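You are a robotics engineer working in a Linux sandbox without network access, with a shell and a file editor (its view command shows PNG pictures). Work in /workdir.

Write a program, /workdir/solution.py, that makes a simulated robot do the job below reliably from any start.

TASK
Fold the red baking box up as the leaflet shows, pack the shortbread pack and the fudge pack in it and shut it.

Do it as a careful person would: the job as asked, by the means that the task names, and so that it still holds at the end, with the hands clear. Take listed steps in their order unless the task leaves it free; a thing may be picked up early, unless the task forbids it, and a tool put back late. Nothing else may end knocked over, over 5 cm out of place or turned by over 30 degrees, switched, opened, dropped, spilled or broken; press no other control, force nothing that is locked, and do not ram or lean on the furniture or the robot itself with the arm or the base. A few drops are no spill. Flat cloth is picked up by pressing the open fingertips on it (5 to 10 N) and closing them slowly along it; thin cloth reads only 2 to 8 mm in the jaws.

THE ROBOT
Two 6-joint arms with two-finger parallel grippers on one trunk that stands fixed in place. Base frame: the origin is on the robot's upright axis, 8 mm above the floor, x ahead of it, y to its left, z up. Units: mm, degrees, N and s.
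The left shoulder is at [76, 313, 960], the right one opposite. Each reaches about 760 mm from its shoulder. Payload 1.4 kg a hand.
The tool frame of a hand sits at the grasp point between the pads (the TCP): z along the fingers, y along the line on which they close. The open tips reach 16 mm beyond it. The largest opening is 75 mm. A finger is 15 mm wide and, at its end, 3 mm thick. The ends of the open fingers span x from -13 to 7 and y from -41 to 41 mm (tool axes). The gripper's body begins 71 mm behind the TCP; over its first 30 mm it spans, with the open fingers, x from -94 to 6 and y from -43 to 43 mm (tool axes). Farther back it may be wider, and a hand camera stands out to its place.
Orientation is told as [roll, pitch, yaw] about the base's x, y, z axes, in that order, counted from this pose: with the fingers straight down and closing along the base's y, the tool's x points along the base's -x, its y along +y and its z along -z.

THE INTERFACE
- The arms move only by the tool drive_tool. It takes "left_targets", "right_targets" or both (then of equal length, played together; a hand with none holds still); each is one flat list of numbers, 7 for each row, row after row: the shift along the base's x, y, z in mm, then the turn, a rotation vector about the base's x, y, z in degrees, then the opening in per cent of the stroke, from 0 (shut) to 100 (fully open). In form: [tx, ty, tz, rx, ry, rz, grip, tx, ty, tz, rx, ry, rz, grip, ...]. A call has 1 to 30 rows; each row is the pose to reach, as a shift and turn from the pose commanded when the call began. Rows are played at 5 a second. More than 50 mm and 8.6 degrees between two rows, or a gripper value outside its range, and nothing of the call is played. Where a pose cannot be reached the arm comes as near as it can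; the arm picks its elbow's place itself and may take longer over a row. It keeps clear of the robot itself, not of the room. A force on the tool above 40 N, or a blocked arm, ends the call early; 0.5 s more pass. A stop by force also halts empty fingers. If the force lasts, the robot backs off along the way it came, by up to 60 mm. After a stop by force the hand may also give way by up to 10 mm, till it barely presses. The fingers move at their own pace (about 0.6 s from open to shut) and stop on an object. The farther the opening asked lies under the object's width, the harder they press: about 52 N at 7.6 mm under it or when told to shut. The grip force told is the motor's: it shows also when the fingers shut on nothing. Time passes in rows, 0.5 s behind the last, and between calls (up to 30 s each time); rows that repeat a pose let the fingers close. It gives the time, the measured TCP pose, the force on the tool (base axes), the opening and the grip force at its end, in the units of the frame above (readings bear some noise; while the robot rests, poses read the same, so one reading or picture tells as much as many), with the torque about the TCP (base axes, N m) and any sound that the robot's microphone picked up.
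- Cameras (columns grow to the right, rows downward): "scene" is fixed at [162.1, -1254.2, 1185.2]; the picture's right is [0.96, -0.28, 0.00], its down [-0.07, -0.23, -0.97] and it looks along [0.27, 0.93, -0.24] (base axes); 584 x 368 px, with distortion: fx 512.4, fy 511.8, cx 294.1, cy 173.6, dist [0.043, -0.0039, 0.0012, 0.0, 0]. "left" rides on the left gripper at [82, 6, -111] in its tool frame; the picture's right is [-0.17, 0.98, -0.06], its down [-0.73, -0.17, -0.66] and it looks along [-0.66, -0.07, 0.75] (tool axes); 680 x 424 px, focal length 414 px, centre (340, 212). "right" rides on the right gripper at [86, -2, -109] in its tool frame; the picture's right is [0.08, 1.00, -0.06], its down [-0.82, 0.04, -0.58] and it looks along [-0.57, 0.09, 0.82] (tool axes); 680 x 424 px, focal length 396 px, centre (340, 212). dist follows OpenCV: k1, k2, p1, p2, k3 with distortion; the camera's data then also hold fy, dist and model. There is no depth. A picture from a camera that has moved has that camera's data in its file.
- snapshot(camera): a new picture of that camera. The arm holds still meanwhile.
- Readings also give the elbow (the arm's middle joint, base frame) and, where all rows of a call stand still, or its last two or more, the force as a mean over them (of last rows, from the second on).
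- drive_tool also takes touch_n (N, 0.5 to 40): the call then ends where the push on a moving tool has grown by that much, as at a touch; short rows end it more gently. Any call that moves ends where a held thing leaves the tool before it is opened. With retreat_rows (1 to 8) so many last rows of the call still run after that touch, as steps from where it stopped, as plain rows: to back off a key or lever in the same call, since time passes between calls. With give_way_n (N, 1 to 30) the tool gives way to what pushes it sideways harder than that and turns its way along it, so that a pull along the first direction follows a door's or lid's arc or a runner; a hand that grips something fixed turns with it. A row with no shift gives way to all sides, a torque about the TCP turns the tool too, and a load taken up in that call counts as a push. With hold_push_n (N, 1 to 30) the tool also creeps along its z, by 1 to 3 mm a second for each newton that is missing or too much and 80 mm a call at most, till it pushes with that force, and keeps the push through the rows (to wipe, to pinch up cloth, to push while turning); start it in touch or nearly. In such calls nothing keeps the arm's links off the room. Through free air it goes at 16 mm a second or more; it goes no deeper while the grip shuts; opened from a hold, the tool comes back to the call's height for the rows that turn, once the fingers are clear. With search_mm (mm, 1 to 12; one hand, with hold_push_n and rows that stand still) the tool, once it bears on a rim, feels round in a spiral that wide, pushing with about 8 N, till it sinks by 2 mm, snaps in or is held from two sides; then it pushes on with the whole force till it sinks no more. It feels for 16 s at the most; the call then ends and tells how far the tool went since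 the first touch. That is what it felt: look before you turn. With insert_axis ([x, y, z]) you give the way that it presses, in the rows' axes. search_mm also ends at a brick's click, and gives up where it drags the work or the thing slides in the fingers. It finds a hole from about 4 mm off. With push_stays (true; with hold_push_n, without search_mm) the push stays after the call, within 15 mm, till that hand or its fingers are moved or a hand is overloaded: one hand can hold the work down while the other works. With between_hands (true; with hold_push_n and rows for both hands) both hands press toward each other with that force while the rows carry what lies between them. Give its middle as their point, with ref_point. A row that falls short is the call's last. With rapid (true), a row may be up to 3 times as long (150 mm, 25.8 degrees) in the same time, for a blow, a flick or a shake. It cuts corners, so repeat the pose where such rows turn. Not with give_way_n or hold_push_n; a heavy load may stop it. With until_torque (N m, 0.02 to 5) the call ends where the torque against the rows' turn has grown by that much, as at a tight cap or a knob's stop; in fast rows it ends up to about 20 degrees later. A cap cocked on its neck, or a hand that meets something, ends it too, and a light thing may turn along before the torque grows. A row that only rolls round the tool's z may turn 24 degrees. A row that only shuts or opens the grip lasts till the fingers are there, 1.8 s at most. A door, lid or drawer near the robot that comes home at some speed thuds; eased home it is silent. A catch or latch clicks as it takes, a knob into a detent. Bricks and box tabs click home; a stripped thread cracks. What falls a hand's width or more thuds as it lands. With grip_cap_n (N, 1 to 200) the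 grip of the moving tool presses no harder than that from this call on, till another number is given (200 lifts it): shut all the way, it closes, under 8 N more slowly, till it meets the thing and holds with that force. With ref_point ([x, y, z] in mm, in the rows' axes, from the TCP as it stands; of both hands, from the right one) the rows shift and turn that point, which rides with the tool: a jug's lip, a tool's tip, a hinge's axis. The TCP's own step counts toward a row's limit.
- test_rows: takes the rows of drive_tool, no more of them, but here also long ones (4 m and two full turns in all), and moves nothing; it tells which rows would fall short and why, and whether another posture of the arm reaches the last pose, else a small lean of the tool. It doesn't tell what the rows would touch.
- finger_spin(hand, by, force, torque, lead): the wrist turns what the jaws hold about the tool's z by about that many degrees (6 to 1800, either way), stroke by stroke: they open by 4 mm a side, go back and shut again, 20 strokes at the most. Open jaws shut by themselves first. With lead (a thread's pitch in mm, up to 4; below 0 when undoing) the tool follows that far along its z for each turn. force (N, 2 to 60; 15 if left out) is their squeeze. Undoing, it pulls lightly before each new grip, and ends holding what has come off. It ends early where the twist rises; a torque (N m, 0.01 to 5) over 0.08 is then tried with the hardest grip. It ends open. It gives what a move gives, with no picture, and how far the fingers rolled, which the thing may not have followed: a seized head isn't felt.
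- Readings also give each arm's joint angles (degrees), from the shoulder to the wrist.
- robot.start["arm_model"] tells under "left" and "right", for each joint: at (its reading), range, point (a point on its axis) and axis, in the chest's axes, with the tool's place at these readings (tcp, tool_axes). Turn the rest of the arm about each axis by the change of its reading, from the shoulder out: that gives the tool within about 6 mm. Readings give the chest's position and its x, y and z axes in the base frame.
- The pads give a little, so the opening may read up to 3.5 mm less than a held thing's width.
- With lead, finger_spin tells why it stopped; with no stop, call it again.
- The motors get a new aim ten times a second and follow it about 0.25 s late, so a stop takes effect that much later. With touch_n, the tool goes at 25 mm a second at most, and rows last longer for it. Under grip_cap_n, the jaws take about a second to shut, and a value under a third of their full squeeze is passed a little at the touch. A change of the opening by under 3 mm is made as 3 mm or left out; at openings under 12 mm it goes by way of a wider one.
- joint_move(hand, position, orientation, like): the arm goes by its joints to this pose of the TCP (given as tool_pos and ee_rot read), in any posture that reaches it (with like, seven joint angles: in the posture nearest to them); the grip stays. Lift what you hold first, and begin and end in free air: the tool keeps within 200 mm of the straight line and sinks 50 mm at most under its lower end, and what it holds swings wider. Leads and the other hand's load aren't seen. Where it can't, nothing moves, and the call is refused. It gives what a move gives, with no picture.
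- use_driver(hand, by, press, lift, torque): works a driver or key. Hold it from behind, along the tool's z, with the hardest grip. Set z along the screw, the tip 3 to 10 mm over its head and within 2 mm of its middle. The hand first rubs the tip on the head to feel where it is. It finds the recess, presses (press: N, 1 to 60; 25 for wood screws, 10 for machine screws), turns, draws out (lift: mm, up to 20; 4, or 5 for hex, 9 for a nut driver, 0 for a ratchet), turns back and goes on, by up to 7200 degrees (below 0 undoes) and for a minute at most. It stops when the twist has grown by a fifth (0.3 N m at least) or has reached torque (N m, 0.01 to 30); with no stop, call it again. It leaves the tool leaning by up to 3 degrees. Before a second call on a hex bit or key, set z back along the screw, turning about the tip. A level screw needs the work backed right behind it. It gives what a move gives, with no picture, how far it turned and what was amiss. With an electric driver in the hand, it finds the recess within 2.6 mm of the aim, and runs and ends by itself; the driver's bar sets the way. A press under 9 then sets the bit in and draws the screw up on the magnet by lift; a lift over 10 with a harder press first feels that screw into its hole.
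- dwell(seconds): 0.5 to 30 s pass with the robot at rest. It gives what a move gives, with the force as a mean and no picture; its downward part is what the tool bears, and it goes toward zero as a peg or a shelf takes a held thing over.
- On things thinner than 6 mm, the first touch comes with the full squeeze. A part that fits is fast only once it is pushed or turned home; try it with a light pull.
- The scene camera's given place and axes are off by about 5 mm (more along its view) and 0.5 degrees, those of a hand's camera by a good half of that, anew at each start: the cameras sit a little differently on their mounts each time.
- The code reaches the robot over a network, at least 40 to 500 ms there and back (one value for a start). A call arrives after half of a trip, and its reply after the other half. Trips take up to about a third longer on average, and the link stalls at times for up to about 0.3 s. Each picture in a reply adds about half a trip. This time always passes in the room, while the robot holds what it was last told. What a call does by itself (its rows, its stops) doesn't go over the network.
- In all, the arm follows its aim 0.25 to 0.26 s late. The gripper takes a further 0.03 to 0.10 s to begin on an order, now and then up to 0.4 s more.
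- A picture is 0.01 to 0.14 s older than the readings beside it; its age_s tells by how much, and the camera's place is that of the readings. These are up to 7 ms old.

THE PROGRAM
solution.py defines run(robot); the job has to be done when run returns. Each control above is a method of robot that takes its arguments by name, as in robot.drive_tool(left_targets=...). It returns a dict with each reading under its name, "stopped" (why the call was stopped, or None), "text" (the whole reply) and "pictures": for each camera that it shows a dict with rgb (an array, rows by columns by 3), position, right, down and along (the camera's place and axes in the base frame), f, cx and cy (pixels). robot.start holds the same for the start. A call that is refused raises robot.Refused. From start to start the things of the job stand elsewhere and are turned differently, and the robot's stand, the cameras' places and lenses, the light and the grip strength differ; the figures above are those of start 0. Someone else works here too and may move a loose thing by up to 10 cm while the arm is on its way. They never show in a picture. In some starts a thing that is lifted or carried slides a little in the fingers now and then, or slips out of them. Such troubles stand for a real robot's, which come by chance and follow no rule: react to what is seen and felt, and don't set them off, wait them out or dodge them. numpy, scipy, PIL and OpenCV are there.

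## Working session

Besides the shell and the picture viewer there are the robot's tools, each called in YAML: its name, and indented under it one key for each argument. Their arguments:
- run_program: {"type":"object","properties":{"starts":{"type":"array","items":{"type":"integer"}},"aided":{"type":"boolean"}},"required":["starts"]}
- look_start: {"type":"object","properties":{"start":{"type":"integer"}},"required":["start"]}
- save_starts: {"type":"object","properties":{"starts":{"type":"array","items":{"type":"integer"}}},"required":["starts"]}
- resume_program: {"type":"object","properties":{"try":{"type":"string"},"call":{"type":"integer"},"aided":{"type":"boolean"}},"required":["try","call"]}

Start 0 reads:
clock: 0.0
left_tool_pos: [312.7, 543.1, 947.3]
left_ee_rot: [0.8, -0.2, 0.2]
left_contact_force: [-1.0, 1.1, 0.6]
left_wrist_torque: [0.0, -0.01, 0.0]
left_width: 75.0
left_grasp_force: 0.0
left_joint angles: [-39.1, 24.3, 0.0, 82.4, 72.6, 90.5, -39.0]
left_elbow: [159.8, 380.7, 1201.1]
right_tool_pos: [341.2, -505.1, 945.5]
right_ee_rot: [-1.0, -0.2, -0.4]
right_contact_force: [0.1, 0.3, -0.2]
right_wrist_torque: [0.0, 0.01, 0.0]
right_width: 75.0
right_grasp_force: 0.1
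right_joint angles: [-32.0, 24.6, 0.0, 82.4, 72.3, 90.7, -31.6]
right_elbow: [170.0, -368.9, 1199.8]
chest position: [0.1, -0.0, 959.8]
chest axes: [[1.0, 0.0, 0.0], [0.0, 1.0, 0.0], [0.0, 0.0, 1.0]]
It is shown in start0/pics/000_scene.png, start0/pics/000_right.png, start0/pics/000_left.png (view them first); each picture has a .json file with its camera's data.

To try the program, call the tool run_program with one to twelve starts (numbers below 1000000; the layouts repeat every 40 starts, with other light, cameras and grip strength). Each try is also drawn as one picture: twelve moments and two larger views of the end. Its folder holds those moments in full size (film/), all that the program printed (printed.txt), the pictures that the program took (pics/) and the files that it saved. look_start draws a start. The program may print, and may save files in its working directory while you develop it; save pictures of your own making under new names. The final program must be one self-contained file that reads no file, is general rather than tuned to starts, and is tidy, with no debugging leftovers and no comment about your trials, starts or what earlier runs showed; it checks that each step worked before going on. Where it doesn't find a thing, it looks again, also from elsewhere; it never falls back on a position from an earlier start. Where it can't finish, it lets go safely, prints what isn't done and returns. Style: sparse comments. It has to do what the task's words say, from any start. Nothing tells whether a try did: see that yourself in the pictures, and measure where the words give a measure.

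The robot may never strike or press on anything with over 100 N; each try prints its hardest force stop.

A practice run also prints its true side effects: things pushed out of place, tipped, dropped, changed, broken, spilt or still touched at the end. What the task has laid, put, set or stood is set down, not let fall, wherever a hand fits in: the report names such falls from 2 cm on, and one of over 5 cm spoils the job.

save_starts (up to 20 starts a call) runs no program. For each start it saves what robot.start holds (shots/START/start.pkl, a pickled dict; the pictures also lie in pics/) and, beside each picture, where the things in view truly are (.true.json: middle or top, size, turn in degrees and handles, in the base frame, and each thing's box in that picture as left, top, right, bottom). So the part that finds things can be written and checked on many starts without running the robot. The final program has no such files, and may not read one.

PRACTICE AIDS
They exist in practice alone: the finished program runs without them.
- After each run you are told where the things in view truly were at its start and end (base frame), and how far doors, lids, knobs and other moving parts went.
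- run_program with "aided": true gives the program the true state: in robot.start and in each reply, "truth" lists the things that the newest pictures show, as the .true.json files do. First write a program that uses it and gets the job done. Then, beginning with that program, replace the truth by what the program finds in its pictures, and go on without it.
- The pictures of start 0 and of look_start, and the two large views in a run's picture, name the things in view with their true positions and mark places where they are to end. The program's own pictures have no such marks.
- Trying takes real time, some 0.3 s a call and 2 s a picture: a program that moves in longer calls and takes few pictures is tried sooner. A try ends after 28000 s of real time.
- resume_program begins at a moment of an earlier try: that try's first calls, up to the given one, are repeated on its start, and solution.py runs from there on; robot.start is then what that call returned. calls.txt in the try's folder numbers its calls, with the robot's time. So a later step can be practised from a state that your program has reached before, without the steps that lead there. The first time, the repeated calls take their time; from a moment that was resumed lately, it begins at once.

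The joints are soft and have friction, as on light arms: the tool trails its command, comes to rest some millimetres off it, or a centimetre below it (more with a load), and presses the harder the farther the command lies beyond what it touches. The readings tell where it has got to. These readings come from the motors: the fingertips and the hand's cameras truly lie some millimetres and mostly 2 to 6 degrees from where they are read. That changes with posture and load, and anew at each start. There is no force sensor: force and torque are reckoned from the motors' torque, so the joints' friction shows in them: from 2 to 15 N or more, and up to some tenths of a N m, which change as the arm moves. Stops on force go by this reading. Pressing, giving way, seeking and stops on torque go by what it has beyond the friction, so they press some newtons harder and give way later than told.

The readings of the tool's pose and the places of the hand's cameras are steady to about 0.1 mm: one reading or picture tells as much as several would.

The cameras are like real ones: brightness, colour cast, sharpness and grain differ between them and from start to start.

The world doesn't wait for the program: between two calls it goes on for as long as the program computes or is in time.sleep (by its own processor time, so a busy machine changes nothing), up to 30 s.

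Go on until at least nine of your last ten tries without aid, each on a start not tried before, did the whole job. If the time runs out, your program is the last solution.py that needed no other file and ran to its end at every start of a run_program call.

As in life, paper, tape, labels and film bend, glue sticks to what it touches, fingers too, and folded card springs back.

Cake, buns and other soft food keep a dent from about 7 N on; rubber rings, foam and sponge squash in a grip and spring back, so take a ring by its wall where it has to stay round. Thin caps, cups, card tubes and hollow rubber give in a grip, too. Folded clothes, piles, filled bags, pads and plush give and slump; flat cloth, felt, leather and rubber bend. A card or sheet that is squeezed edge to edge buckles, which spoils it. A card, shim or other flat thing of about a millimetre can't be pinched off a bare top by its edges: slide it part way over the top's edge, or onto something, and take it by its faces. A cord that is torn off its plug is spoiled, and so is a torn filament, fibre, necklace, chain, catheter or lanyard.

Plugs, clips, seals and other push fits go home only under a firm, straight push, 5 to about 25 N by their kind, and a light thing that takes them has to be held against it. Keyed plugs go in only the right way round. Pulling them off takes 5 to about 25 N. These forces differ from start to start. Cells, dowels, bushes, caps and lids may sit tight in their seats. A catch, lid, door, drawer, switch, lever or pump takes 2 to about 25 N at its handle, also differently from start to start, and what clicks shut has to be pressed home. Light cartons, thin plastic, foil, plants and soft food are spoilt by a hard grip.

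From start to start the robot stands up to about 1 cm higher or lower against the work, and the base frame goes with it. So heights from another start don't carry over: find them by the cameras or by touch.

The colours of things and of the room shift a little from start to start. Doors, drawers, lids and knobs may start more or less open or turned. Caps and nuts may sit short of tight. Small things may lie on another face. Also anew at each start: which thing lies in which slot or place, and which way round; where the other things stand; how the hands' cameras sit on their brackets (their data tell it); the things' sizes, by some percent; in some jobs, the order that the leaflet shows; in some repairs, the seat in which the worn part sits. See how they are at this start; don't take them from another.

```bash
cd /workdir && ls -laR . | head -50 && cat start0/pics/*.json; nproc; free -g; python3 -V
```

```text
.:
total 16
drwxr-xr-x  4 agent agent 4096 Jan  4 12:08 .
drwxr-xr-x 22 root  root  4096 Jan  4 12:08 ..
drwxr-xr-x  2 agent agent 4096 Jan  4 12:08 pics
drwxr-xr-x  3 agent agent 4096 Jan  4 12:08 start0

./pics:
total 8
drwxr-xr-x 2 agent agent 4096 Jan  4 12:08 .
drwxr-xr-x 4 agent agent 4096 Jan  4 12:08 ..

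./start0:
total 12
drwxr-xr-x 3 agent agent 4096 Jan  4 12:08 .
drwxr-xr-x 4 agent agent 4096 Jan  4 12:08 ..
drwxr-xr-x 2 agent agent 4096 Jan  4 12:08 pics

./start0/pics:
total 1100
drwxr-xr-x 2 agent agent   4096 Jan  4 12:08 .
drwxr-xr-x 3 agent agent   4096 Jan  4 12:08 ..
-rw-r--r-- 1 agent agent    195 Jan  1  1970 000_left.json
-rw-r--r-- 1 agent agent 429008 Jan  1  1970 000_left.png
-rw-r--r-- 1 agent agent    196 Jan  1  1970 000_right.json
-rw-r--r-- 1 agent agent 384293 Jan  1  1970 000_right.png
-rw-r--r-- 1 agent agent    272 Jan  1  1970 000_scene.json
-rw-r--r-- 1 agent agent 287673 Jan  1  1970 000_scene.png
{"position": [230.6, 548.2, 1056.7], "right": [0.1644, 0.9833, 0.077], "down": [0.7269, -0.1735, 0.6645], "along": [0.6667, -0.0534, -0.7434], "f": 413.5, "cx": 340.0, "cy": 212.0, "age_s": 0.07}{"position": [255.0, -506.0, 1054.2], "right": [-0.0759, 0.9965, 0.0373], "down": [0.8149, 0.0403, 0.5782], "along": [0.5747, 0.0744, -0.815], "f": 396.0, "cx": 340.0, "cy": 212.0, "age_s": 0.068}{"position": [162.1, -1254.2, 1185.2], "right": [0.9608, -0.2773, 0.0], "down": [-0.0677, -0.2346, -0.9697], "along": [0.2689, 0.9317, -0.2442], "f": 512.4, "cx": 294.1, "cy": 173.6, "fy": 511.8, "dist": [0.043, -0.0039, 0.0012, 0.0, 0], "model": "radial", "age_s": 0.069}2
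               total        used        free      shared  buff/cache   available
Mem:               3           0           3           0           0           3
Swap:              0           0           0
Python 3.13.15
```

View /workdir/start0/pics/000_scene.png

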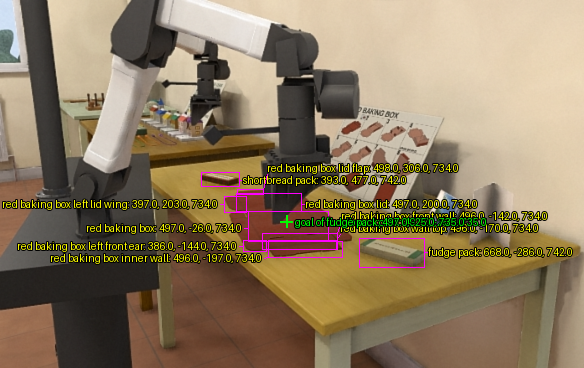

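View /workdir/start0/pics/000_right.png

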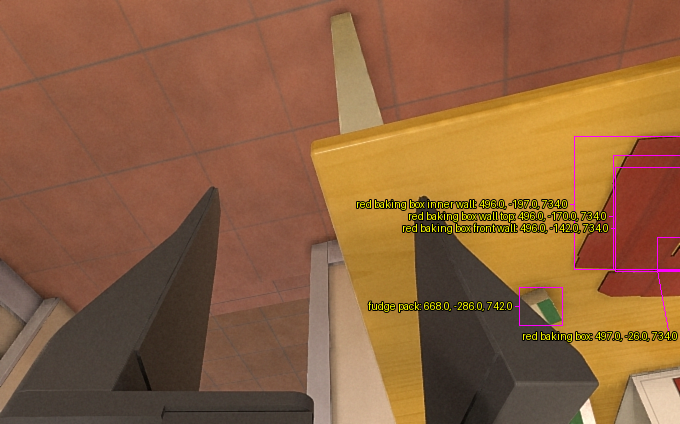

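View /workdir/start0/pics/000_left.png

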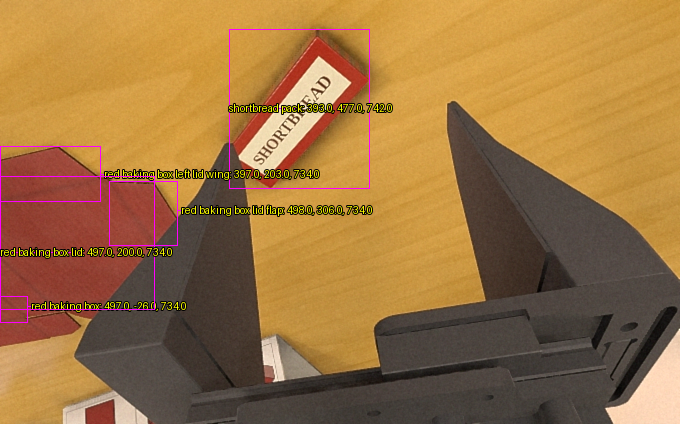

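save_starts:
  starts: [0,1,2,3,4,5,6,7,8,9,10,11,12,13,14,15,16,17,18,19]

```text
shots/0: start.pkl, pics/000_scene.true.json, pics/000_right.true.json, pics/000_left.true.json
shots/1: start.pkl, pics/000_scene.true.json, pics/000_right.true.json, pics/000_left.true.json
shots/2: start.pkl, pics/000_scene.true.json, pics/000_right.true.json, pics/000_left.true.json
shots/3: start.pkl, pics/000_scene.true.json, pics/000_right.true.json, pics/000_left.true.json
shots/4: start.pkl, pics/000_scene.true.json, pics/000_right.true.json, pics/000_left.true.json
shots/5: start.pkl, pics/000_scene.true.json, pics/000_right.true.json, pics/000_left.true.json
shots/6: start.pkl, pics/000_scene.true.json, pics/000_right.true.json, pics/000_left.true.json
shots/7: start.pkl, pics/000_scene.true.json, pics/000_right.true.json, pics/000_left.true.json
shots/8: start.pkl, pics/000_scene.true.json, pics/000_right.true.json, pics/000_left.true.json
shots/9: start.pkl, pics/000_scene.true.json, pics/000_right.true.json, pics/000_left.true.json
shots/10: start.pkl, pics/000_scene.true.json, pics/000_right.true.json, pics/000_left.true.json
shots/11: start.pkl, pics/000_scene.true.json, pics/000_right.true.json, pics/000_left.true.json
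shots/12: start.pkl, pics/000_scene.true.json, pics/000_right.true.json, pics/000_left.true.json
shots/13: start.pkl, pics/000_scene.true.json, pics/000_right.true.json, pics/000_left.true.json
shots/14: start.pkl, pics/000_scene.true.json, pics/000_right.true.json, pics/000_left.true.json
shots/15: start.pkl, pics/000_scene.true.json, pics/000_right.true.json, pics/000_left.true.json
shots/16: start.pkl, pics/000_scene.true.json, pics/000_right.true.json, pics/000_left.true.json
shots/17: start.pkl, pics/000_scene.true.json, pics/000_right.true.json, pics/000_left.true.json
shots/18: start.pkl, pics/000_scene.true.json, pics/000_right.true.json, pics/000_left.true.json
shots/19: start.pkl, pics/000_scene.true.json, pics/000_right.true.json, pics/000_left.true.json
```

look_start:
  start: 1

```text
clock: 0.0
left_tool_pos: [292.4, 410.7, 958.8]
left_ee_rot: [0.6, 0.7, 0.2]
left_contact_force: [-0.3, -1.3, 0.2]
left_wrist_torque: [0.02, 0.0, 0.0]
left_width: 75.0
left_grasp_force: 0.0
left_joint angles: [-21.4, 6.2, 0.0, 103.0, 71.2, 90.8, -21.2]
left_elbow: [104.9, 318.0, 1222.0]
right_tool_pos: [220.9, -508.7, 960.1]
right_ee_rot: [-0.8, 0.0, -0.6]
right_contact_force: [1.1, 0.5, -0.1]
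right_wrist_torque: [0.0, 0.01, 0.02]
right_width: 75.0
right_grasp_force: 0.0
right_joint angles: [-45.3, 4.2, 0.0, 104.8, 70.5, 90.6, -44.7]
right_elbow: [88.1, -328.0, 1222.9]
chest position: [-0.1, -0.1, 960.0]
chest axes: [[1.0, -0.0002, 0.0], [0.0002, 1.0, 0.0], [0.0, 0.0, 1.0]]
pictures: runs/002_start1/pics/000_scene.png, runs/002_start1/pics/000_right.png, runs/002_start1/pics/000_left.png
```

```bash
cd /workdir && cat shots/0/pics/000_scene.true.json; echo; cat shots/1/pics/000_scene.true.json; python3 -c "
import pickle
s=pickle.load(open('shots/0/start.pkl','rb'))
for k,v in s.items():
    if k!='pictures': print(k,v)
print({k:{a:(b if a!='rgb' else b.shape) for a,b in v.items()} for k,v in s['pictures'].items()})
"; pip list 2>/dev/null
```

```text
{"time_s": 0.0, "things": [{"name": "red baking box", "centre": [497.0, -26.0, 734.0], "size": [173.0, 183.0, 3.0], "yaw": 0.0, "tilt": 0, "foot_top_z": [732.0, 735.0], "box": [248, 211, 328, 241]}, {"name": "shortbread pack", "centre": [393.0, 477.0, 742.0], "size": [135.0, 52.0, 20.0], "yaw": 127.0, "tilt": 0, "foot_top_z": [732.0, 752.0], "box": [201, 172, 239, 186]}, {"name": "red baking box inside", "top": [497.0, -25.0, 735.0], "size": [146.0, 146.0], "yaw": 0.0}, {"name": "fudge pack", "centre": [668.0, -286.0, 742.0], "size": [135.0, 52.0, 20.0], "yaw": 125.0, "tilt": 0, "foot_top_z": [732.0, 752.0], "box": [359, 238, 424, 267]}, {"name": "red baking box lid flap", "centre": [498.0, 306.0, 734.0], "handles": [[498.0, 318.0, 734.0]], "moves": "turns", "axis": [1.0, 0.0, 0.0], "pivot": [498.0, 286.0, 734.0], "now": 0.0, "shut_open": [90.0, 0.0], "box": [237, 189, 263, 194]}, {"name": "red baking box left lid wing", "centre": [397.0, 203.0, 734.0], "handles": [[384.0, 214.0, 734.0]], "moves": "turns", "axis":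 [0.0, 1.0, 0.0], "pivot": [415.0, 200.0, 734.0], "now": 0.0, "shut_open": [90.0, 0.0], "box": [224, 196, 246, 212]}, {"name": "red baking box inner wall", "centre": [496.0, -197.0, 734.0], "handles": [[496.0, -212.0, 734.0]], "moves": "turns", "axis": [-1.0, 0.0, 0.0], "pivot": [496.0, -173.0, 734.0], "now": 0.0, "shut_open": [90.0, 0.0], "box": [268, 241, 342, 257]}, {"name": "red baking box left front ear", "centre": [386.0, -144.0, 734.0], "handles": [[395.0, -166.0, 734.0]], "moves": "turns", "axis": [-1.0, 0.0, 0.0], "pivot": [385.0, -114.0, 734.0], "now": -0.0, "shut_open": [90.0, 0.0], "box": [243, 240, 266, 251]}, {"name": "red baking box wall top", "centre": [496.0, -170.0, 734.0], "moves": "turns", "axis": [-1.0, 0.0, 0.0], "pivot": [496.0, -166.0, 734.0], "now": -0.0, "shut_open": [90.0, 0.0], "box": [268, 240, 336, 249]}, {"name": "red baking box lid", "centre": [497.0, 200.0, 734.0], "moves": "turns", "axis": [1.0, 0.0, 0.0], "pivot": [497.0, 113.0, 734.0], "now": 0.0, "shut_open": [90.0, 0.0], "box": [236, 193, 301, 211]}, {"name": "red baking box front wall", "centre": [496.0, -142.0, 734.0], "moves": "turns", "axis": [-1.0, 0.0, 0.0], "pivot": [496.0, -118.0, 734.0], "now": -0.0, "shut_open": [90.0, 0.0], "box": [262, 233, 337, 249]}]}
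{"time_s": 0.0, "things": [{"name": "red baking box", "centre": [484.0, -137.0, 750.0], "size": [173.0, 183.0, 3.0], "yaw": 38.0, "tilt": 0, "foot_top_z": [748.0, 751.0], "box": [284, 197, 337, 219]}, {"name": "shortbread pack", "centre": [569.0, -476.0, 758.0], "size": [135.0, 52.0, 20.0], "yaw": 171.0, "tilt": 0, "foot_top_z": [748.0, 768.0], "box": [313, 170, 327, 179]}, {"name": "red baking box inside", "top": [483.0, -136.0, 751.0], "size": [146.0, 146.0], "yaw": 38.0}, {"name": "fudge pack", "centre": [666.0, 241.0, 758.0], "size": [135.0, 52.0, 20.0], "yaw": -141.0, "tilt": 0, "foot_top_z": [748.0, 768.0], "box": [191, 232, 238, 251]}, {"name": "red baking box lid flap", "centre": [279.0, 125.0, 750.0], "handles": [[271.0, 134.0, 750.0]], "moves": "turns", "axis": [0.79, 0.62, 0.0], "pivot": [291.0, 109.0, 750.0], "now": 0.0, "shut_open": [90.0, 0.0], "box": [320, 239, 368, 252]}, {"name": "red baking box right lid wing", "centre": [422.0, 106.0, 750.0], "handles": [[425.0, 123.0, 750.0]], "moves": "turns", "axis": [0.62, -0.79, 0.0], "pivot": [409.0, 92.0, 750.0], "now": 0.0, "shut_open": [90.0, 0.0], "box": [292, 225, 317, 247]}, {"name": "red baking box left front ear", "centre": [469.0, -298.0, 750.0], "handles": [[491.0, -310.0, 750.0]], "moves": "turns", "axis": [-0.79, -0.62, 0.0], "pivot": [450.0, -275.0, 750.0], "now": -0.0, "shut_open": [90.0, 0.0]}, {"name": "red baking box left side", "centre": [397.0, -205.0, 750.0], "moves": "turns", "axis": [-0.62, 0.79, 0.0], "pivot": [416.0, -190.0, 750.0], "now": 0.0, "shut_open": [90.0, 0.0], "box": [327, 193, 350, 212]}, {"name": "red baking box lid", "centre": [344.0, 41.0, 750.0], "moves": "turns", "axis": [0.79, 0.62, 0.0], "pivot": [398.0, -27.0, 750.0], "now": -0.0, "shut_open": [90.0, 0.0], "box": [298, 218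, 367, 247]}]}stopped None
text clock: 0.0
left_tool_pos: [312.7, 543.1, 947.3]
left_ee_rot: [0.8, -0.2, 0.2]
left_contact_force: [-1.0, 1.1, 0.6]
left_wrist_torque: [0.0, -0.01, 0.0]
left_width: 75.0
left_grasp_force: 0.0
left_joint angles: [-39.1, 24.3, 0.0, 82.4, 72.6, 90.5, -39.0]
left_elbow: [159.8, 380.7, 1201.1]
right_tool_pos: [341.2, -505.1, 945.5]
right_ee_rot: [-1.0, -0.2, -0.4]
right_contact_force: [0.1, 0.3, -0.2]
right_wrist_torque: [0.0, 0.01, 0.0]
right_width: 75.0
right_grasp_force: 0.1
right_joint angles: [-32.0, 24.6, 0.0, 82.4, 72.3, 90.7, -31.6]
right_elbow: [170.0, -368.9, 1199.8]
chest position: [0.1, -0.0, 959.8]
chest axes: [[1.0, 0.0, 0.0], [0.0, 1.0, 0.0], [0.0, 0.0, 1.0]]
clock 0.0
left_tool_pos [312.7, 543.1, 947.3]
left_ee_rot [0.8, -0.2, 0.2]
left_contact_force [-1.0, 1.1, 0.6]
left_wrist_torque [0.0, -0.01, 0.0]
left_width 75.0
left_grasp_force 0.0
left_joint angles [-39.1, 24.3, 0.0, 82.4, 72.6, 90.5, -39.0]
left_elbow [159.8, 380.7, 1201.1]
right_tool_pos [341.2, -505.1, 945.5]
right_ee_rot [-1.0, -0.2, -0.4]
right_contact_force [0.1, 0.3, -0.2]
right_wrist_torque [0.0, 0.01, 0.0]
right_width 75.0
right_grasp_force 0.1
right_joint angles [-32.0, 24.6, 0.0, 82.4, 72.3, 90.7, -31.6]
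right_elbow [170.0, -368.9, 1199.8]
chest position [0.1, -0.0, 959.8]
chest axes [[1.0, 0.0, 0.0], [0.0, 1.0, 0.0], [0.0, 0.0, 1.0]]
arm_model {'left': {'at': [-39.12, 24.29, 0.0, 82.39, 72.63, 90.54, -38.95], 'range': [[-148.0, 173.0], [-88.0, 118.0], [0.0, 0.0], [2.0, 175.0], [-88.0, 88.0], [2.0, 178.0], [-118.0, 118.0]], 'point': [[60.0, 300.0, -40.9], [75.5, 312.6, 0.0], [75.5, 312.6, 0.0], [159.8, 381.1, 240.6], [355.3, 540.1, 227.7], [386.6, 565.6, 154.2], [356.0, 541.2, 118.5]], 'axis': [[0.0, 0.0, -1.0], [-0.6309, 0.7759, 0.0], [0.0, 0.0, 0.0], [-0.6309, 0.7759, 0.0], [-0.6309, 0.7759, 0.0], [0.7758, 0.6309, 0.0119], [-0.0033, -0.0148, 0.9999]], 'slides': [False, False, False, False, False, False, False], 'tcp': [312.5, 543.0, -12.7], 'tool_axes': [[-1.0, -0.0029, -0.0033], [-0.003, 0.9999, 0.0148], [0.0033, 0.0148, -0.9999]]}, 'right': {'at': [-31.96, 24.55, 0.0, 82.42, 72.3, 90.73, -31.59], 'range': [[-148.0, 173.0], [-88.0, 118.0], [0.0, 0.0], [2.0, 175.0], [-88.0, 88.0], [2.0, 178.0], [-118.0, 118.0]], 'point': [[60.0, -300.0, -40.9], [77.0, -310.6, 0.0], [77.0, -310.6, 0.0], [170.0, -368.6, 240.1], [383.7, -501.9, 226.0], [418.0, -523.4, 152.5], [384.6, -503.1, 116.7]], 'axis': [[0.0, 0.0, 1.0], [0.5293, 0.8484, 0.0], [0.0, 0.0, 0.0], [0.5293, 0.8484, 0.0], [0.5293, 0.8484, 0.0], [-0.8484, 0.5293, -0.0127], [0.0041, -0.0175, -0.9998]], 'slides': [False, False, False, False, False, False, False], 'tcp': [341.2, -505.1, -14.5], 'tool_axes': [[-1.0, 0.0065, -0.0042], [0.0065, 0.9998, -0.0175], [0.0041, -0.0175, -0.9998]]}}
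{'scene': {'position': array([  162.1, -1254.2,  1185.2]), 'right': array([ 0.9608, -0.2773,  0.    ]), 'down': array([-0.0677, -0.2346, -0.9697]), 'along': array([ 0.2689,  0.9317, -0.2442]), 'f': 512.4, 'cx': 294.1, 'cy': 173.6, 'fy': 511.8, 'dist': array([ 0.043 , -0.0039,  0.0012,  0.    ,  0.    ]), 'model': 'radial', 'age_s': 0.069, 'rgb': (368, 584, 3)}, 'right': {'position': array([ 255. , -506. , 1054.2]), 'right': array([-0.0759,  0.9965,  0.0373]), 'down': array([0.8149, 0.0403, 0.5782]), 'along': array([ 0.5747,  0.0744, -0.815 ]), 'f': 396.0, 'cx': 340.0, 'cy': 212.0, 'age_s': 0.068, 'rgb': (424, 680, 3)}, 'left': {'position': array([ 230.6,  548.2, 1056.7]), 'right': array([0.1644, 0.9833, 0.077 ]), 'down': array([ 0.7269, -0.1735,  0.6645]), 'along': array([ 0.6667, -0.0534, -0.7434]), 'f': 413.5, 'cx': 340.0, 'cy': 212.0, 'age_s': 0.07, 'rgb': (424, 680, 3)}}
```

View /workdir/runs/002_start1/pics/000_scene.png

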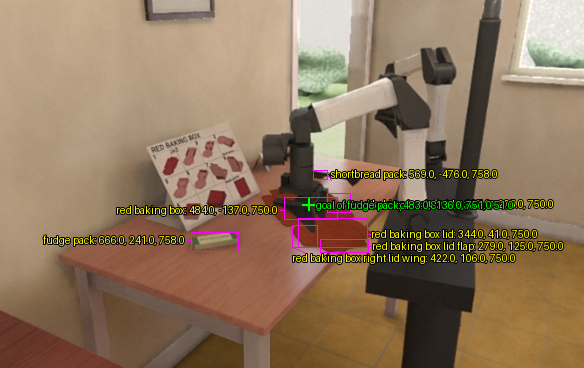

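save_starts:
  starts: [20,21,22,23,24,25,26,27,28,29,30,31,32,33,34,35,36,37,38,39]

```text
shots/20: start.pkl, pics/000_scene.true.json, pics/000_right.true.json, pics/000_left.true.json
shots/21: start.pkl, pics/000_scene.true.json, pics/000_right.true.json, pics/000_left.true.json
shots/22: start.pkl, pics/000_scene.true.json, pics/000_right.true.json, pics/000_left.true.json
shots/23: start.pkl, pics/000_scene.true.json, pics/000_right.true.json, pics/000_left.true.json
shots/24: start.pkl, pics/000_scene.true.json, pics/000_right.true.json, pics/000_left.true.json
shots/25: start.pkl, pics/000_scene.true.json, pics/000_right.true.json, pics/000_left.true.json
shots/26: start.pkl, pics/000_scene.true.json, pics/000_right.true.json, pics/000_left.true.json
shots/27: start.pkl, pics/000_scene.true.json, pics/000_right.true.json, pics/000_left.true.json
shots/28: start.pkl, pics/000_scene.true.json, pics/000_right.true.json, pics/000_left.true.json
shots/29: start.pkl, pics/000_scene.true.json, pics/000_right.true.json, pics/000_left.true.json
shots/30: start.pkl, pics/000_scene.true.json, pics/000_right.true.json, pics/000_left.true.json
shots/31: start.pkl, pics/000_scene.true.json, pics/000_right.true.json, pics/000_left.true.json
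shots/32: start.pkl, pics/000_scene.true.json, pics/000_right.true.json, pics/000_left.true.json
shots/33: start.pkl, pics/000_scene.true.json, pics/000_right.true.json, pics/000_left.true.json
shots/34: start.pkl, pics/000_scene.true.json, pics/000_right.true.json, pics/000_left.true.json
shots/35: start.pkl, pics/000_scene.true.json, pics/000_right.true.json, pics/000_left.true.json
shots/36: start.pkl, pics/000_scene.true.json, pics/000_right.true.json, pics/000_left.true.json
shots/37: start.pkl, pics/000_scene.true.json, pics/000_right.true.json, pics/000_left.true.json
shots/38: start.pkl, pics/000_scene.true.json, pics/000_right.true.json, pics/000_left.true.json
shots/39: start.pkl, pics/000_scene.true.json, pics/000_right.true.json, pics/000_left.true.json
```

```bash
cd /workdir && mkdir -p dev && cat > dev/summ.py <<'E'
import json,pickle,numpy as np,cv2
names=set()
for s in range(40):
    T={}
    for c in ('scene','left','right'):
        for t in json.load(open(f'shots/{s}/pics/000_{c}.true.json'))['things']:
            T[t['name']]=t
    names|=set(T)
    st=pickle.load(open(f'shots/{s}/start.pkl','rb'))
    def f(n):
        t=T.get(n)
        return None if t is None else (t['centre'],t['size'],t['yaw'])
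    print(s,f('red baking box'),f('shortbread pack'),f('fudge pack'),st['pictures']['scene']['position'])
print(names)
for k in range(4):
    ims=[]
    for s in range(k*10,k*10+10):
        st=pickle.load(open(f'shots/{s}/start.pkl','rb'))
        im=st['pictures']['scene']['rgb'][:,:,::-1].copy()
        im=cv2.resize(im,(584,368))
        cv2.putText(im,str(s),(5,25),0,0.8,(0,255,0),2)
        ims.append(im)
    ims+= [ims[0]*0]*2
    cv2.imwrite(f'dev/m{k}.png',np.vstack([np.hstack(ims[i:i+3]) for i in range(0,12,3)]))
E
python3 dev/summ.py
```

```text
0 ([497.0, -26.0, 734.0], [173.0, 183.0, 3.0], 0.0) ([393.0, 477.0, 742.0], [135.0, 52.0, 20.0], 127.0) ([668.0, -286.0, 742.0], [135.0, 52.0, 20.0], 125.0) [  162.1 -1254.2  1185.2]
1 ([484.0, -137.0, 750.0], [173.0, 183.0, 3.0], 38.0) ([569.0, -476.0, 758.0], [135.0, 52.0, 20.0], 171.0) ([666.0, 241.0, 758.0], [135.0, 52.0, 20.0], -141.0) [  11.8 1483.2 1468.5]
2 ([414.0, -124.0, 745.0], [173.0, 183.0, 3.0], -31.0) ([388.0, 254.0, 753.0], [135.0, 52.0, 20.0], -111.0) ([435.0, -493.0, 753.0], [135.0, 52.0, 20.0], 148.0) [ 623.9  824.4 1080.3]
3 ([457.0, 3.0, 742.0], [173.0, 183.0, 3.0], 158.0) ([310.0, 280.0, 751.0], [135.0, 52.0, 20.0], -104.0) ([486.0, -479.0, 751.0], [135.0, 52.0, 20.0], -43.0) [  86.4  752.5 1146.5]
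4 ([461.0, 63.0, 739.0], [173.0, 183.0, 3.0], 62.0) ([322.0, 466.0, 747.0], [135.0, 52.0, 20.0], -140.0) ([636.0, -230.0, 747.0], [135.0, 52.0, 20.0], 43.0) [ 382.1 -875.5 1054.9]
5 ([448.0, 25.0, 738.0], [173.0, 183.0, 3.0], -173.0) ([440.0, -538.0, 746.0], [135.0, 52.0, 20.0], -59.0) ([615.0, 259.0, 746.0], [135.0, 52.0, 20.0], -1.0) [ -23.3  809.  1116.1]
6 ([479.0, -143.0, 748.0], [173.0, 183.0, 3.0], 2.0) ([467.0, -453.0, 757.0], [135.0, 52.0, 20.0], -160.0) ([431.0, 252.0, 757.0], [135.0, 52.0, 20.0], 3.0) [ -38.7 -866.8 1104.7]
7 ([456.0, -155.0, 735.0], [173.0, 183.0, 3.0], 11.0) ([413.0, -555.0, 743.0], [135.0, 52.0, 20.0], -156.0) ([485.0, 279.0, 743.0], [135.0, 52.0, 20.0], 110.0) [  135.9 -1013.4  1119.7]
8 ([533.0, 206.0, 749.0], [173.0, 183.0, 3.0], 156.0) ([423.0, 441.0, 758.0], [135.0, 52.0, 20.0], -175.0) ([613.0, -307.0, 758.0], [135.0, 52.0, 20.0], -61.0) [ -46.3 1150.6 1269. ]
9 ([407.0, -95.0, 749.0], [173.0, 183.0, 3.0], -2.0) ([326.0, 438.0, 757.0], [135.0, 52.0, 20.0], -100.0) ([431.0, -373.0, 757.0], [135.0, 52.0, 20.0], -23.0) [ 139.8 -919.7 1118.5]
10 ([476.0, 0.0, 747.0], [173.0, 183.0, 3.0], 13.0) ([475.0, 563.0, 756.0], [135.0, 52.0, 20.0], 38.0) ([654.0, -296.0, 756.0], [135.0, 52.0, 20.0], 36.0) [ 136.8 1055.1 1110.8]
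11 ([349.0, -44.0, 743.0], [173.0, 183.0, 3.0], 1.0) ([352.0, -476.0, 751.0], [135.0, 52.0, 20.0], 47.0) ([570.0, 185.0, 751.0], [135.0, 52.0, 20.0], 167.0) [  17.1 -941.9 1062.7]
12 ([360.0, -268.0, 733.0], [173.0, 183.0, 3.0], -25.0) ([421.0, -622.0, 742.0], [135.0, 52.0, 20.0], -93.0) ([643.0, 223.0, 742.0], [135.0, 52.0, 20.0], -136.0) [ 281.9  772.8 1263.4]
13 ([421.0, -53.0, 734.0], [173.0, 183.0, 3.0], 27.0) ([376.0, 364.0, 742.0], [135.0, 52.0, 20.0], 168.0) ([332.0, -407.0, 742.0], [135.0, 52.0, 20.0], 139.0) [  -13.3 -1198.4  1362.1]
14 ([506.0, -7.0, 746.0], [173.0, 183.0, 3.0], 24.0) ([651.0, 366.0, 755.0], [135.0, 52.0, 20.0], -142.0) ([674.0, -435.0, 755.0], [135.0, 52.0, 20.0], -89.0) [-828.7 2343.9 1720.9]
15 ([505.0, 16.0, 746.0], [173.0, 183.0, 3.0], -178.0) ([483.0, 385.0, 754.0], [135.0, 52.0, 20.0], 130.0) ([526.0, -402.0, 754.0], [135.0, 52.0, 20.0], 139.0) [ 148.8 -892.9 1080.7]
16 ([483.0, -65.0, 733.0], [173.0, 183.0, 3.0], 55.0) ([631.0, -303.0, 742.0], [135.0, 52.0, 20.0], -44.0) ([445.0, 401.0, 742.0], [135.0, 52.0, 20.0], 137.0) [ 481.6 -904.7 1194.5]
17 ([387.0, -237.0, 735.0], [173.0, 183.0, 3.0], -18.0) ([433.0, -533.0, 743.0], [135.0, 52.0, 20.0], 89.0) ([337.0, 292.0, 743.0], [135.0, 52.0, 20.0], -146.0) [   5.1 1537.  1302.8]
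18 ([404.0, 75.0, 733.0], [173.0, 183.0, 3.0], 167.0) ([440.0, -348.0, 742.0], [135.0, 52.0, 20.0], 147.0) ([482.0, 416.0, 742.0], [135.0, 52.0, 20.0], 98.0) [ 330.3  924.2 1185.4]
19 ([531.0, 50.0, 744.0], [173.0, 183.0, 3.0], -157.0) ([558.0, -388.0, 752.0], [135.0, 52.0, 20.0], 58.0) ([449.0, 380.0, 752.0], [135.0, 52.0, 20.0], -179.0) [ 624.9 -907.3 1260.4]
20 ([465.0, 38.0, 750.0], [173.0, 183.0, 3.0], 27.0) ([473.0, -370.0, 758.0], [135.0, 52.0, 20.0], -173.0) ([595.0, 271.0, 758.0], [135.0, 52.0, 20.0], 13.0) [  -4.  -752.  1140.1]
21 ([397.0, 25.0, 743.0], [173.0, 183.0, 3.0], 11.0) ([512.0, 355.0, 752.0], [135.0, 52.0, 20.0], -16.0) ([450.0, -400.0, 752.0], [135.0, 52.0, 20.0], 174.0) [  87.9  866.7 1063.3]
22 ([532.0, -30.0, 741.0], [173.0, 183.0, 3.0], 158.0) ([539.0, -513.0, 750.0], [135.0, 52.0, 20.0], 125.0) ([479.0, 289.0, 750.0], [135.0, 52.0, 20.0], 56.0) [ 201.8 -982.  1146.7]
23 ([435.0, -276.0, 749.0], [173.0, 183.0, 3.0], -24.0) ([301.0, -526.0, 758.0], [135.0, 52.0, 20.0], -132.0) ([611.0, 232.0, 758.0], [135.0, 52.0, 20.0], 28.0) [ -48.9 -927.5 1250.6]
24 ([490.0, -20.0, 750.0], [173.0, 183.0, 3.0], 32.0) ([656.0, -270.0, 759.0], [135.0, 52.0, 20.0], -82.0) ([554.0, 484.0, 759.0], [135.0, 52.0, 20.0], -164.0) [ 170.8  185.7 1858.6]
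25 ([340.0, -82.0, 748.0], [173.0, 183.0, 3.0], 18.0) ([298.0, 301.0, 757.0], [135.0, 52.0, 20.0], -26.0) ([498.0, -425.0, 757.0], [135.0, 52.0, 20.0], -36.0) [   37.7 -1632.4  1402. ]
26 ([426.0, 95.0, 738.0], [173.0, 183.0, 3.0], 55.0) ([378.0, 462.0, 747.0], [135.0, 52.0, 20.0], -135.0) ([477.0, -231.0, 747.0], [135.0, 52.0, 20.0], -16.0) [ 462.3 -772.5 1144.3]
27 ([394.0, -77.0, 751.0], [173.0, 183.0, 3.0], 40.0) ([560.0, -392.0, 759.0], [135.0, 52.0, 20.0], -36.0) ([269.0, 324.0, 759.0], [135.0, 52.0, 20.0], -134.0) [ 111.6  839.4 1192.7]
28 ([459.0, 27.0, 741.0], [173.0, 183.0, 3.0], 40.0) ([357.0, 423.0, 750.0], [135.0, 52.0, 20.0], -20.0) ([534.0, -357.0, 750.0], [135.0, 52.0, 20.0], -111.0) [ -61.9  801.8 1249.5]
29 ([478.0, -158.0, 732.0], [173.0, 183.0, 3.0], 33.0) ([680.0, 261.0, 741.0], [135.0, 52.0, 20.0], -33.0) ([505.0, -435.0, 741.0], [135.0, 52.0, 20.0], -109.0) [ -30.2 -881.4 1064. ]
30 ([347.0, -151.0, 739.0], [173.0, 183.0, 3.0], -15.0) ([422.0, 306.0, 748.0], [135.0, 52.0, 20.0], -102.0) ([504.0, -311.0, 748.0], [135.0, 52.0, 20.0], 106.0) [ 106.5 -328.  1808.4]
31 ([533.0, -102.0, 745.0], [173.0, 183.0, 3.0], 20.0) ([535.0, -393.0, 753.0], [135.0, 52.0, 20.0], 30.0) ([395.0, 384.0, 753.0], [135.0, 52.0, 20.0], 3.0) [ 372.1 -956.3 1161.5]
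32 ([539.0, 75.0, 744.0], [173.0, 183.0, 3.0], 27.0) ([349.0, 531.0, 752.0], [135.0, 52.0, 20.0], 178.0) ([704.0, -253.0, 752.0], [135.0, 52.0, 20.0], 168.0) [ -96.4  873.6 1270.8]
33 ([432.0, -251.0, 734.0], [173.0, 183.0, 3.0], -8.0) ([352.0, -558.0, 742.0], [135.0, 52.0, 20.0], 0.0) ([577.0, 216.0, 742.0], [135.0, 52.0, 20.0], 25.0) [-513.6  676.4 1421.9]
34 ([507.0, -44.0, 736.0], [173.0, 183.0, 3.0], 12.0) ([558.0, 357.0, 745.0], [135.0, 52.0, 20.0], 112.0) ([683.0, -332.0, 745.0], [135.0, 52.0, 20.0], -37.0) [ -35.  1144.9 1197.7]
35 ([325.0, -255.0, 732.0], [173.0, 183.0, 3.0], -13.0) ([572.0, 162.0, 740.0], [135.0, 52.0, 20.0], 87.0) ([230.0, -519.0, 740.0], [135.0, 52.0, 20.0], -127.0) [ 122.5  840.9 1065. ]
36 ([374.0, -107.0, 738.0], [173.0, 183.0, 3.0], 18.0) ([538.0, -323.0, 747.0], [135.0, 52.0, 20.0], 76.0) ([430.0, 373.0, 747.0], [135.0, 52.0, 20.0], -48.0) [  84.6 -200.4 1826.1]
37 ([498.0, -284.0, 740.0], [173.0, 183.0, 3.0], -179.0) ([693.0, 124.0, 749.0], [135.0, 52.0, 20.0], 48.0) ([419.0, -684.0, 749.0], [135.0, 52.0, 20.0], 137.0) [ -130.7 -1413.8  1267.8]
38 ([381.0, -35.0, 745.0], [173.0, 183.0, 3.0], -168.0) ([319.0, -560.0, 754.0], [135.0, 52.0, 20.0], -161.0) ([427.0, 222.0, 754.0], [135.0, 52.0, 20.0], 168.0) [-194.9 -901.6 1131.2]
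39 ([365.0, -101.0, 749.0], [173.0, 183.0, 3.0], 17.0) ([518.0, -302.0, 757.0], [135.0, 52.0, 20.0], 32.0) ([431.0, 444.0, 757.0], [135.0, 52.0, 20.0], -142.0) [  25.4  903.1 1180.4]
{'shortbread pack', 'leaflet', 'red baking box right back ear', 'red baking box back wall', 'red baking box wall top', 'red baking box front wall', 'fudge pack', 'red baking box right side', 'red baking box left front ear', 'red baking box lid flap', 'red baking box inside', 'red baking box right lid wing', 'red baking box lid', 'red baking box left back ear', 'red baking box left lid wing', 'red baking box left side', 'red baking box right front ear', 'christmas card', 'red baking box', 'red baking box inner wall'}
```

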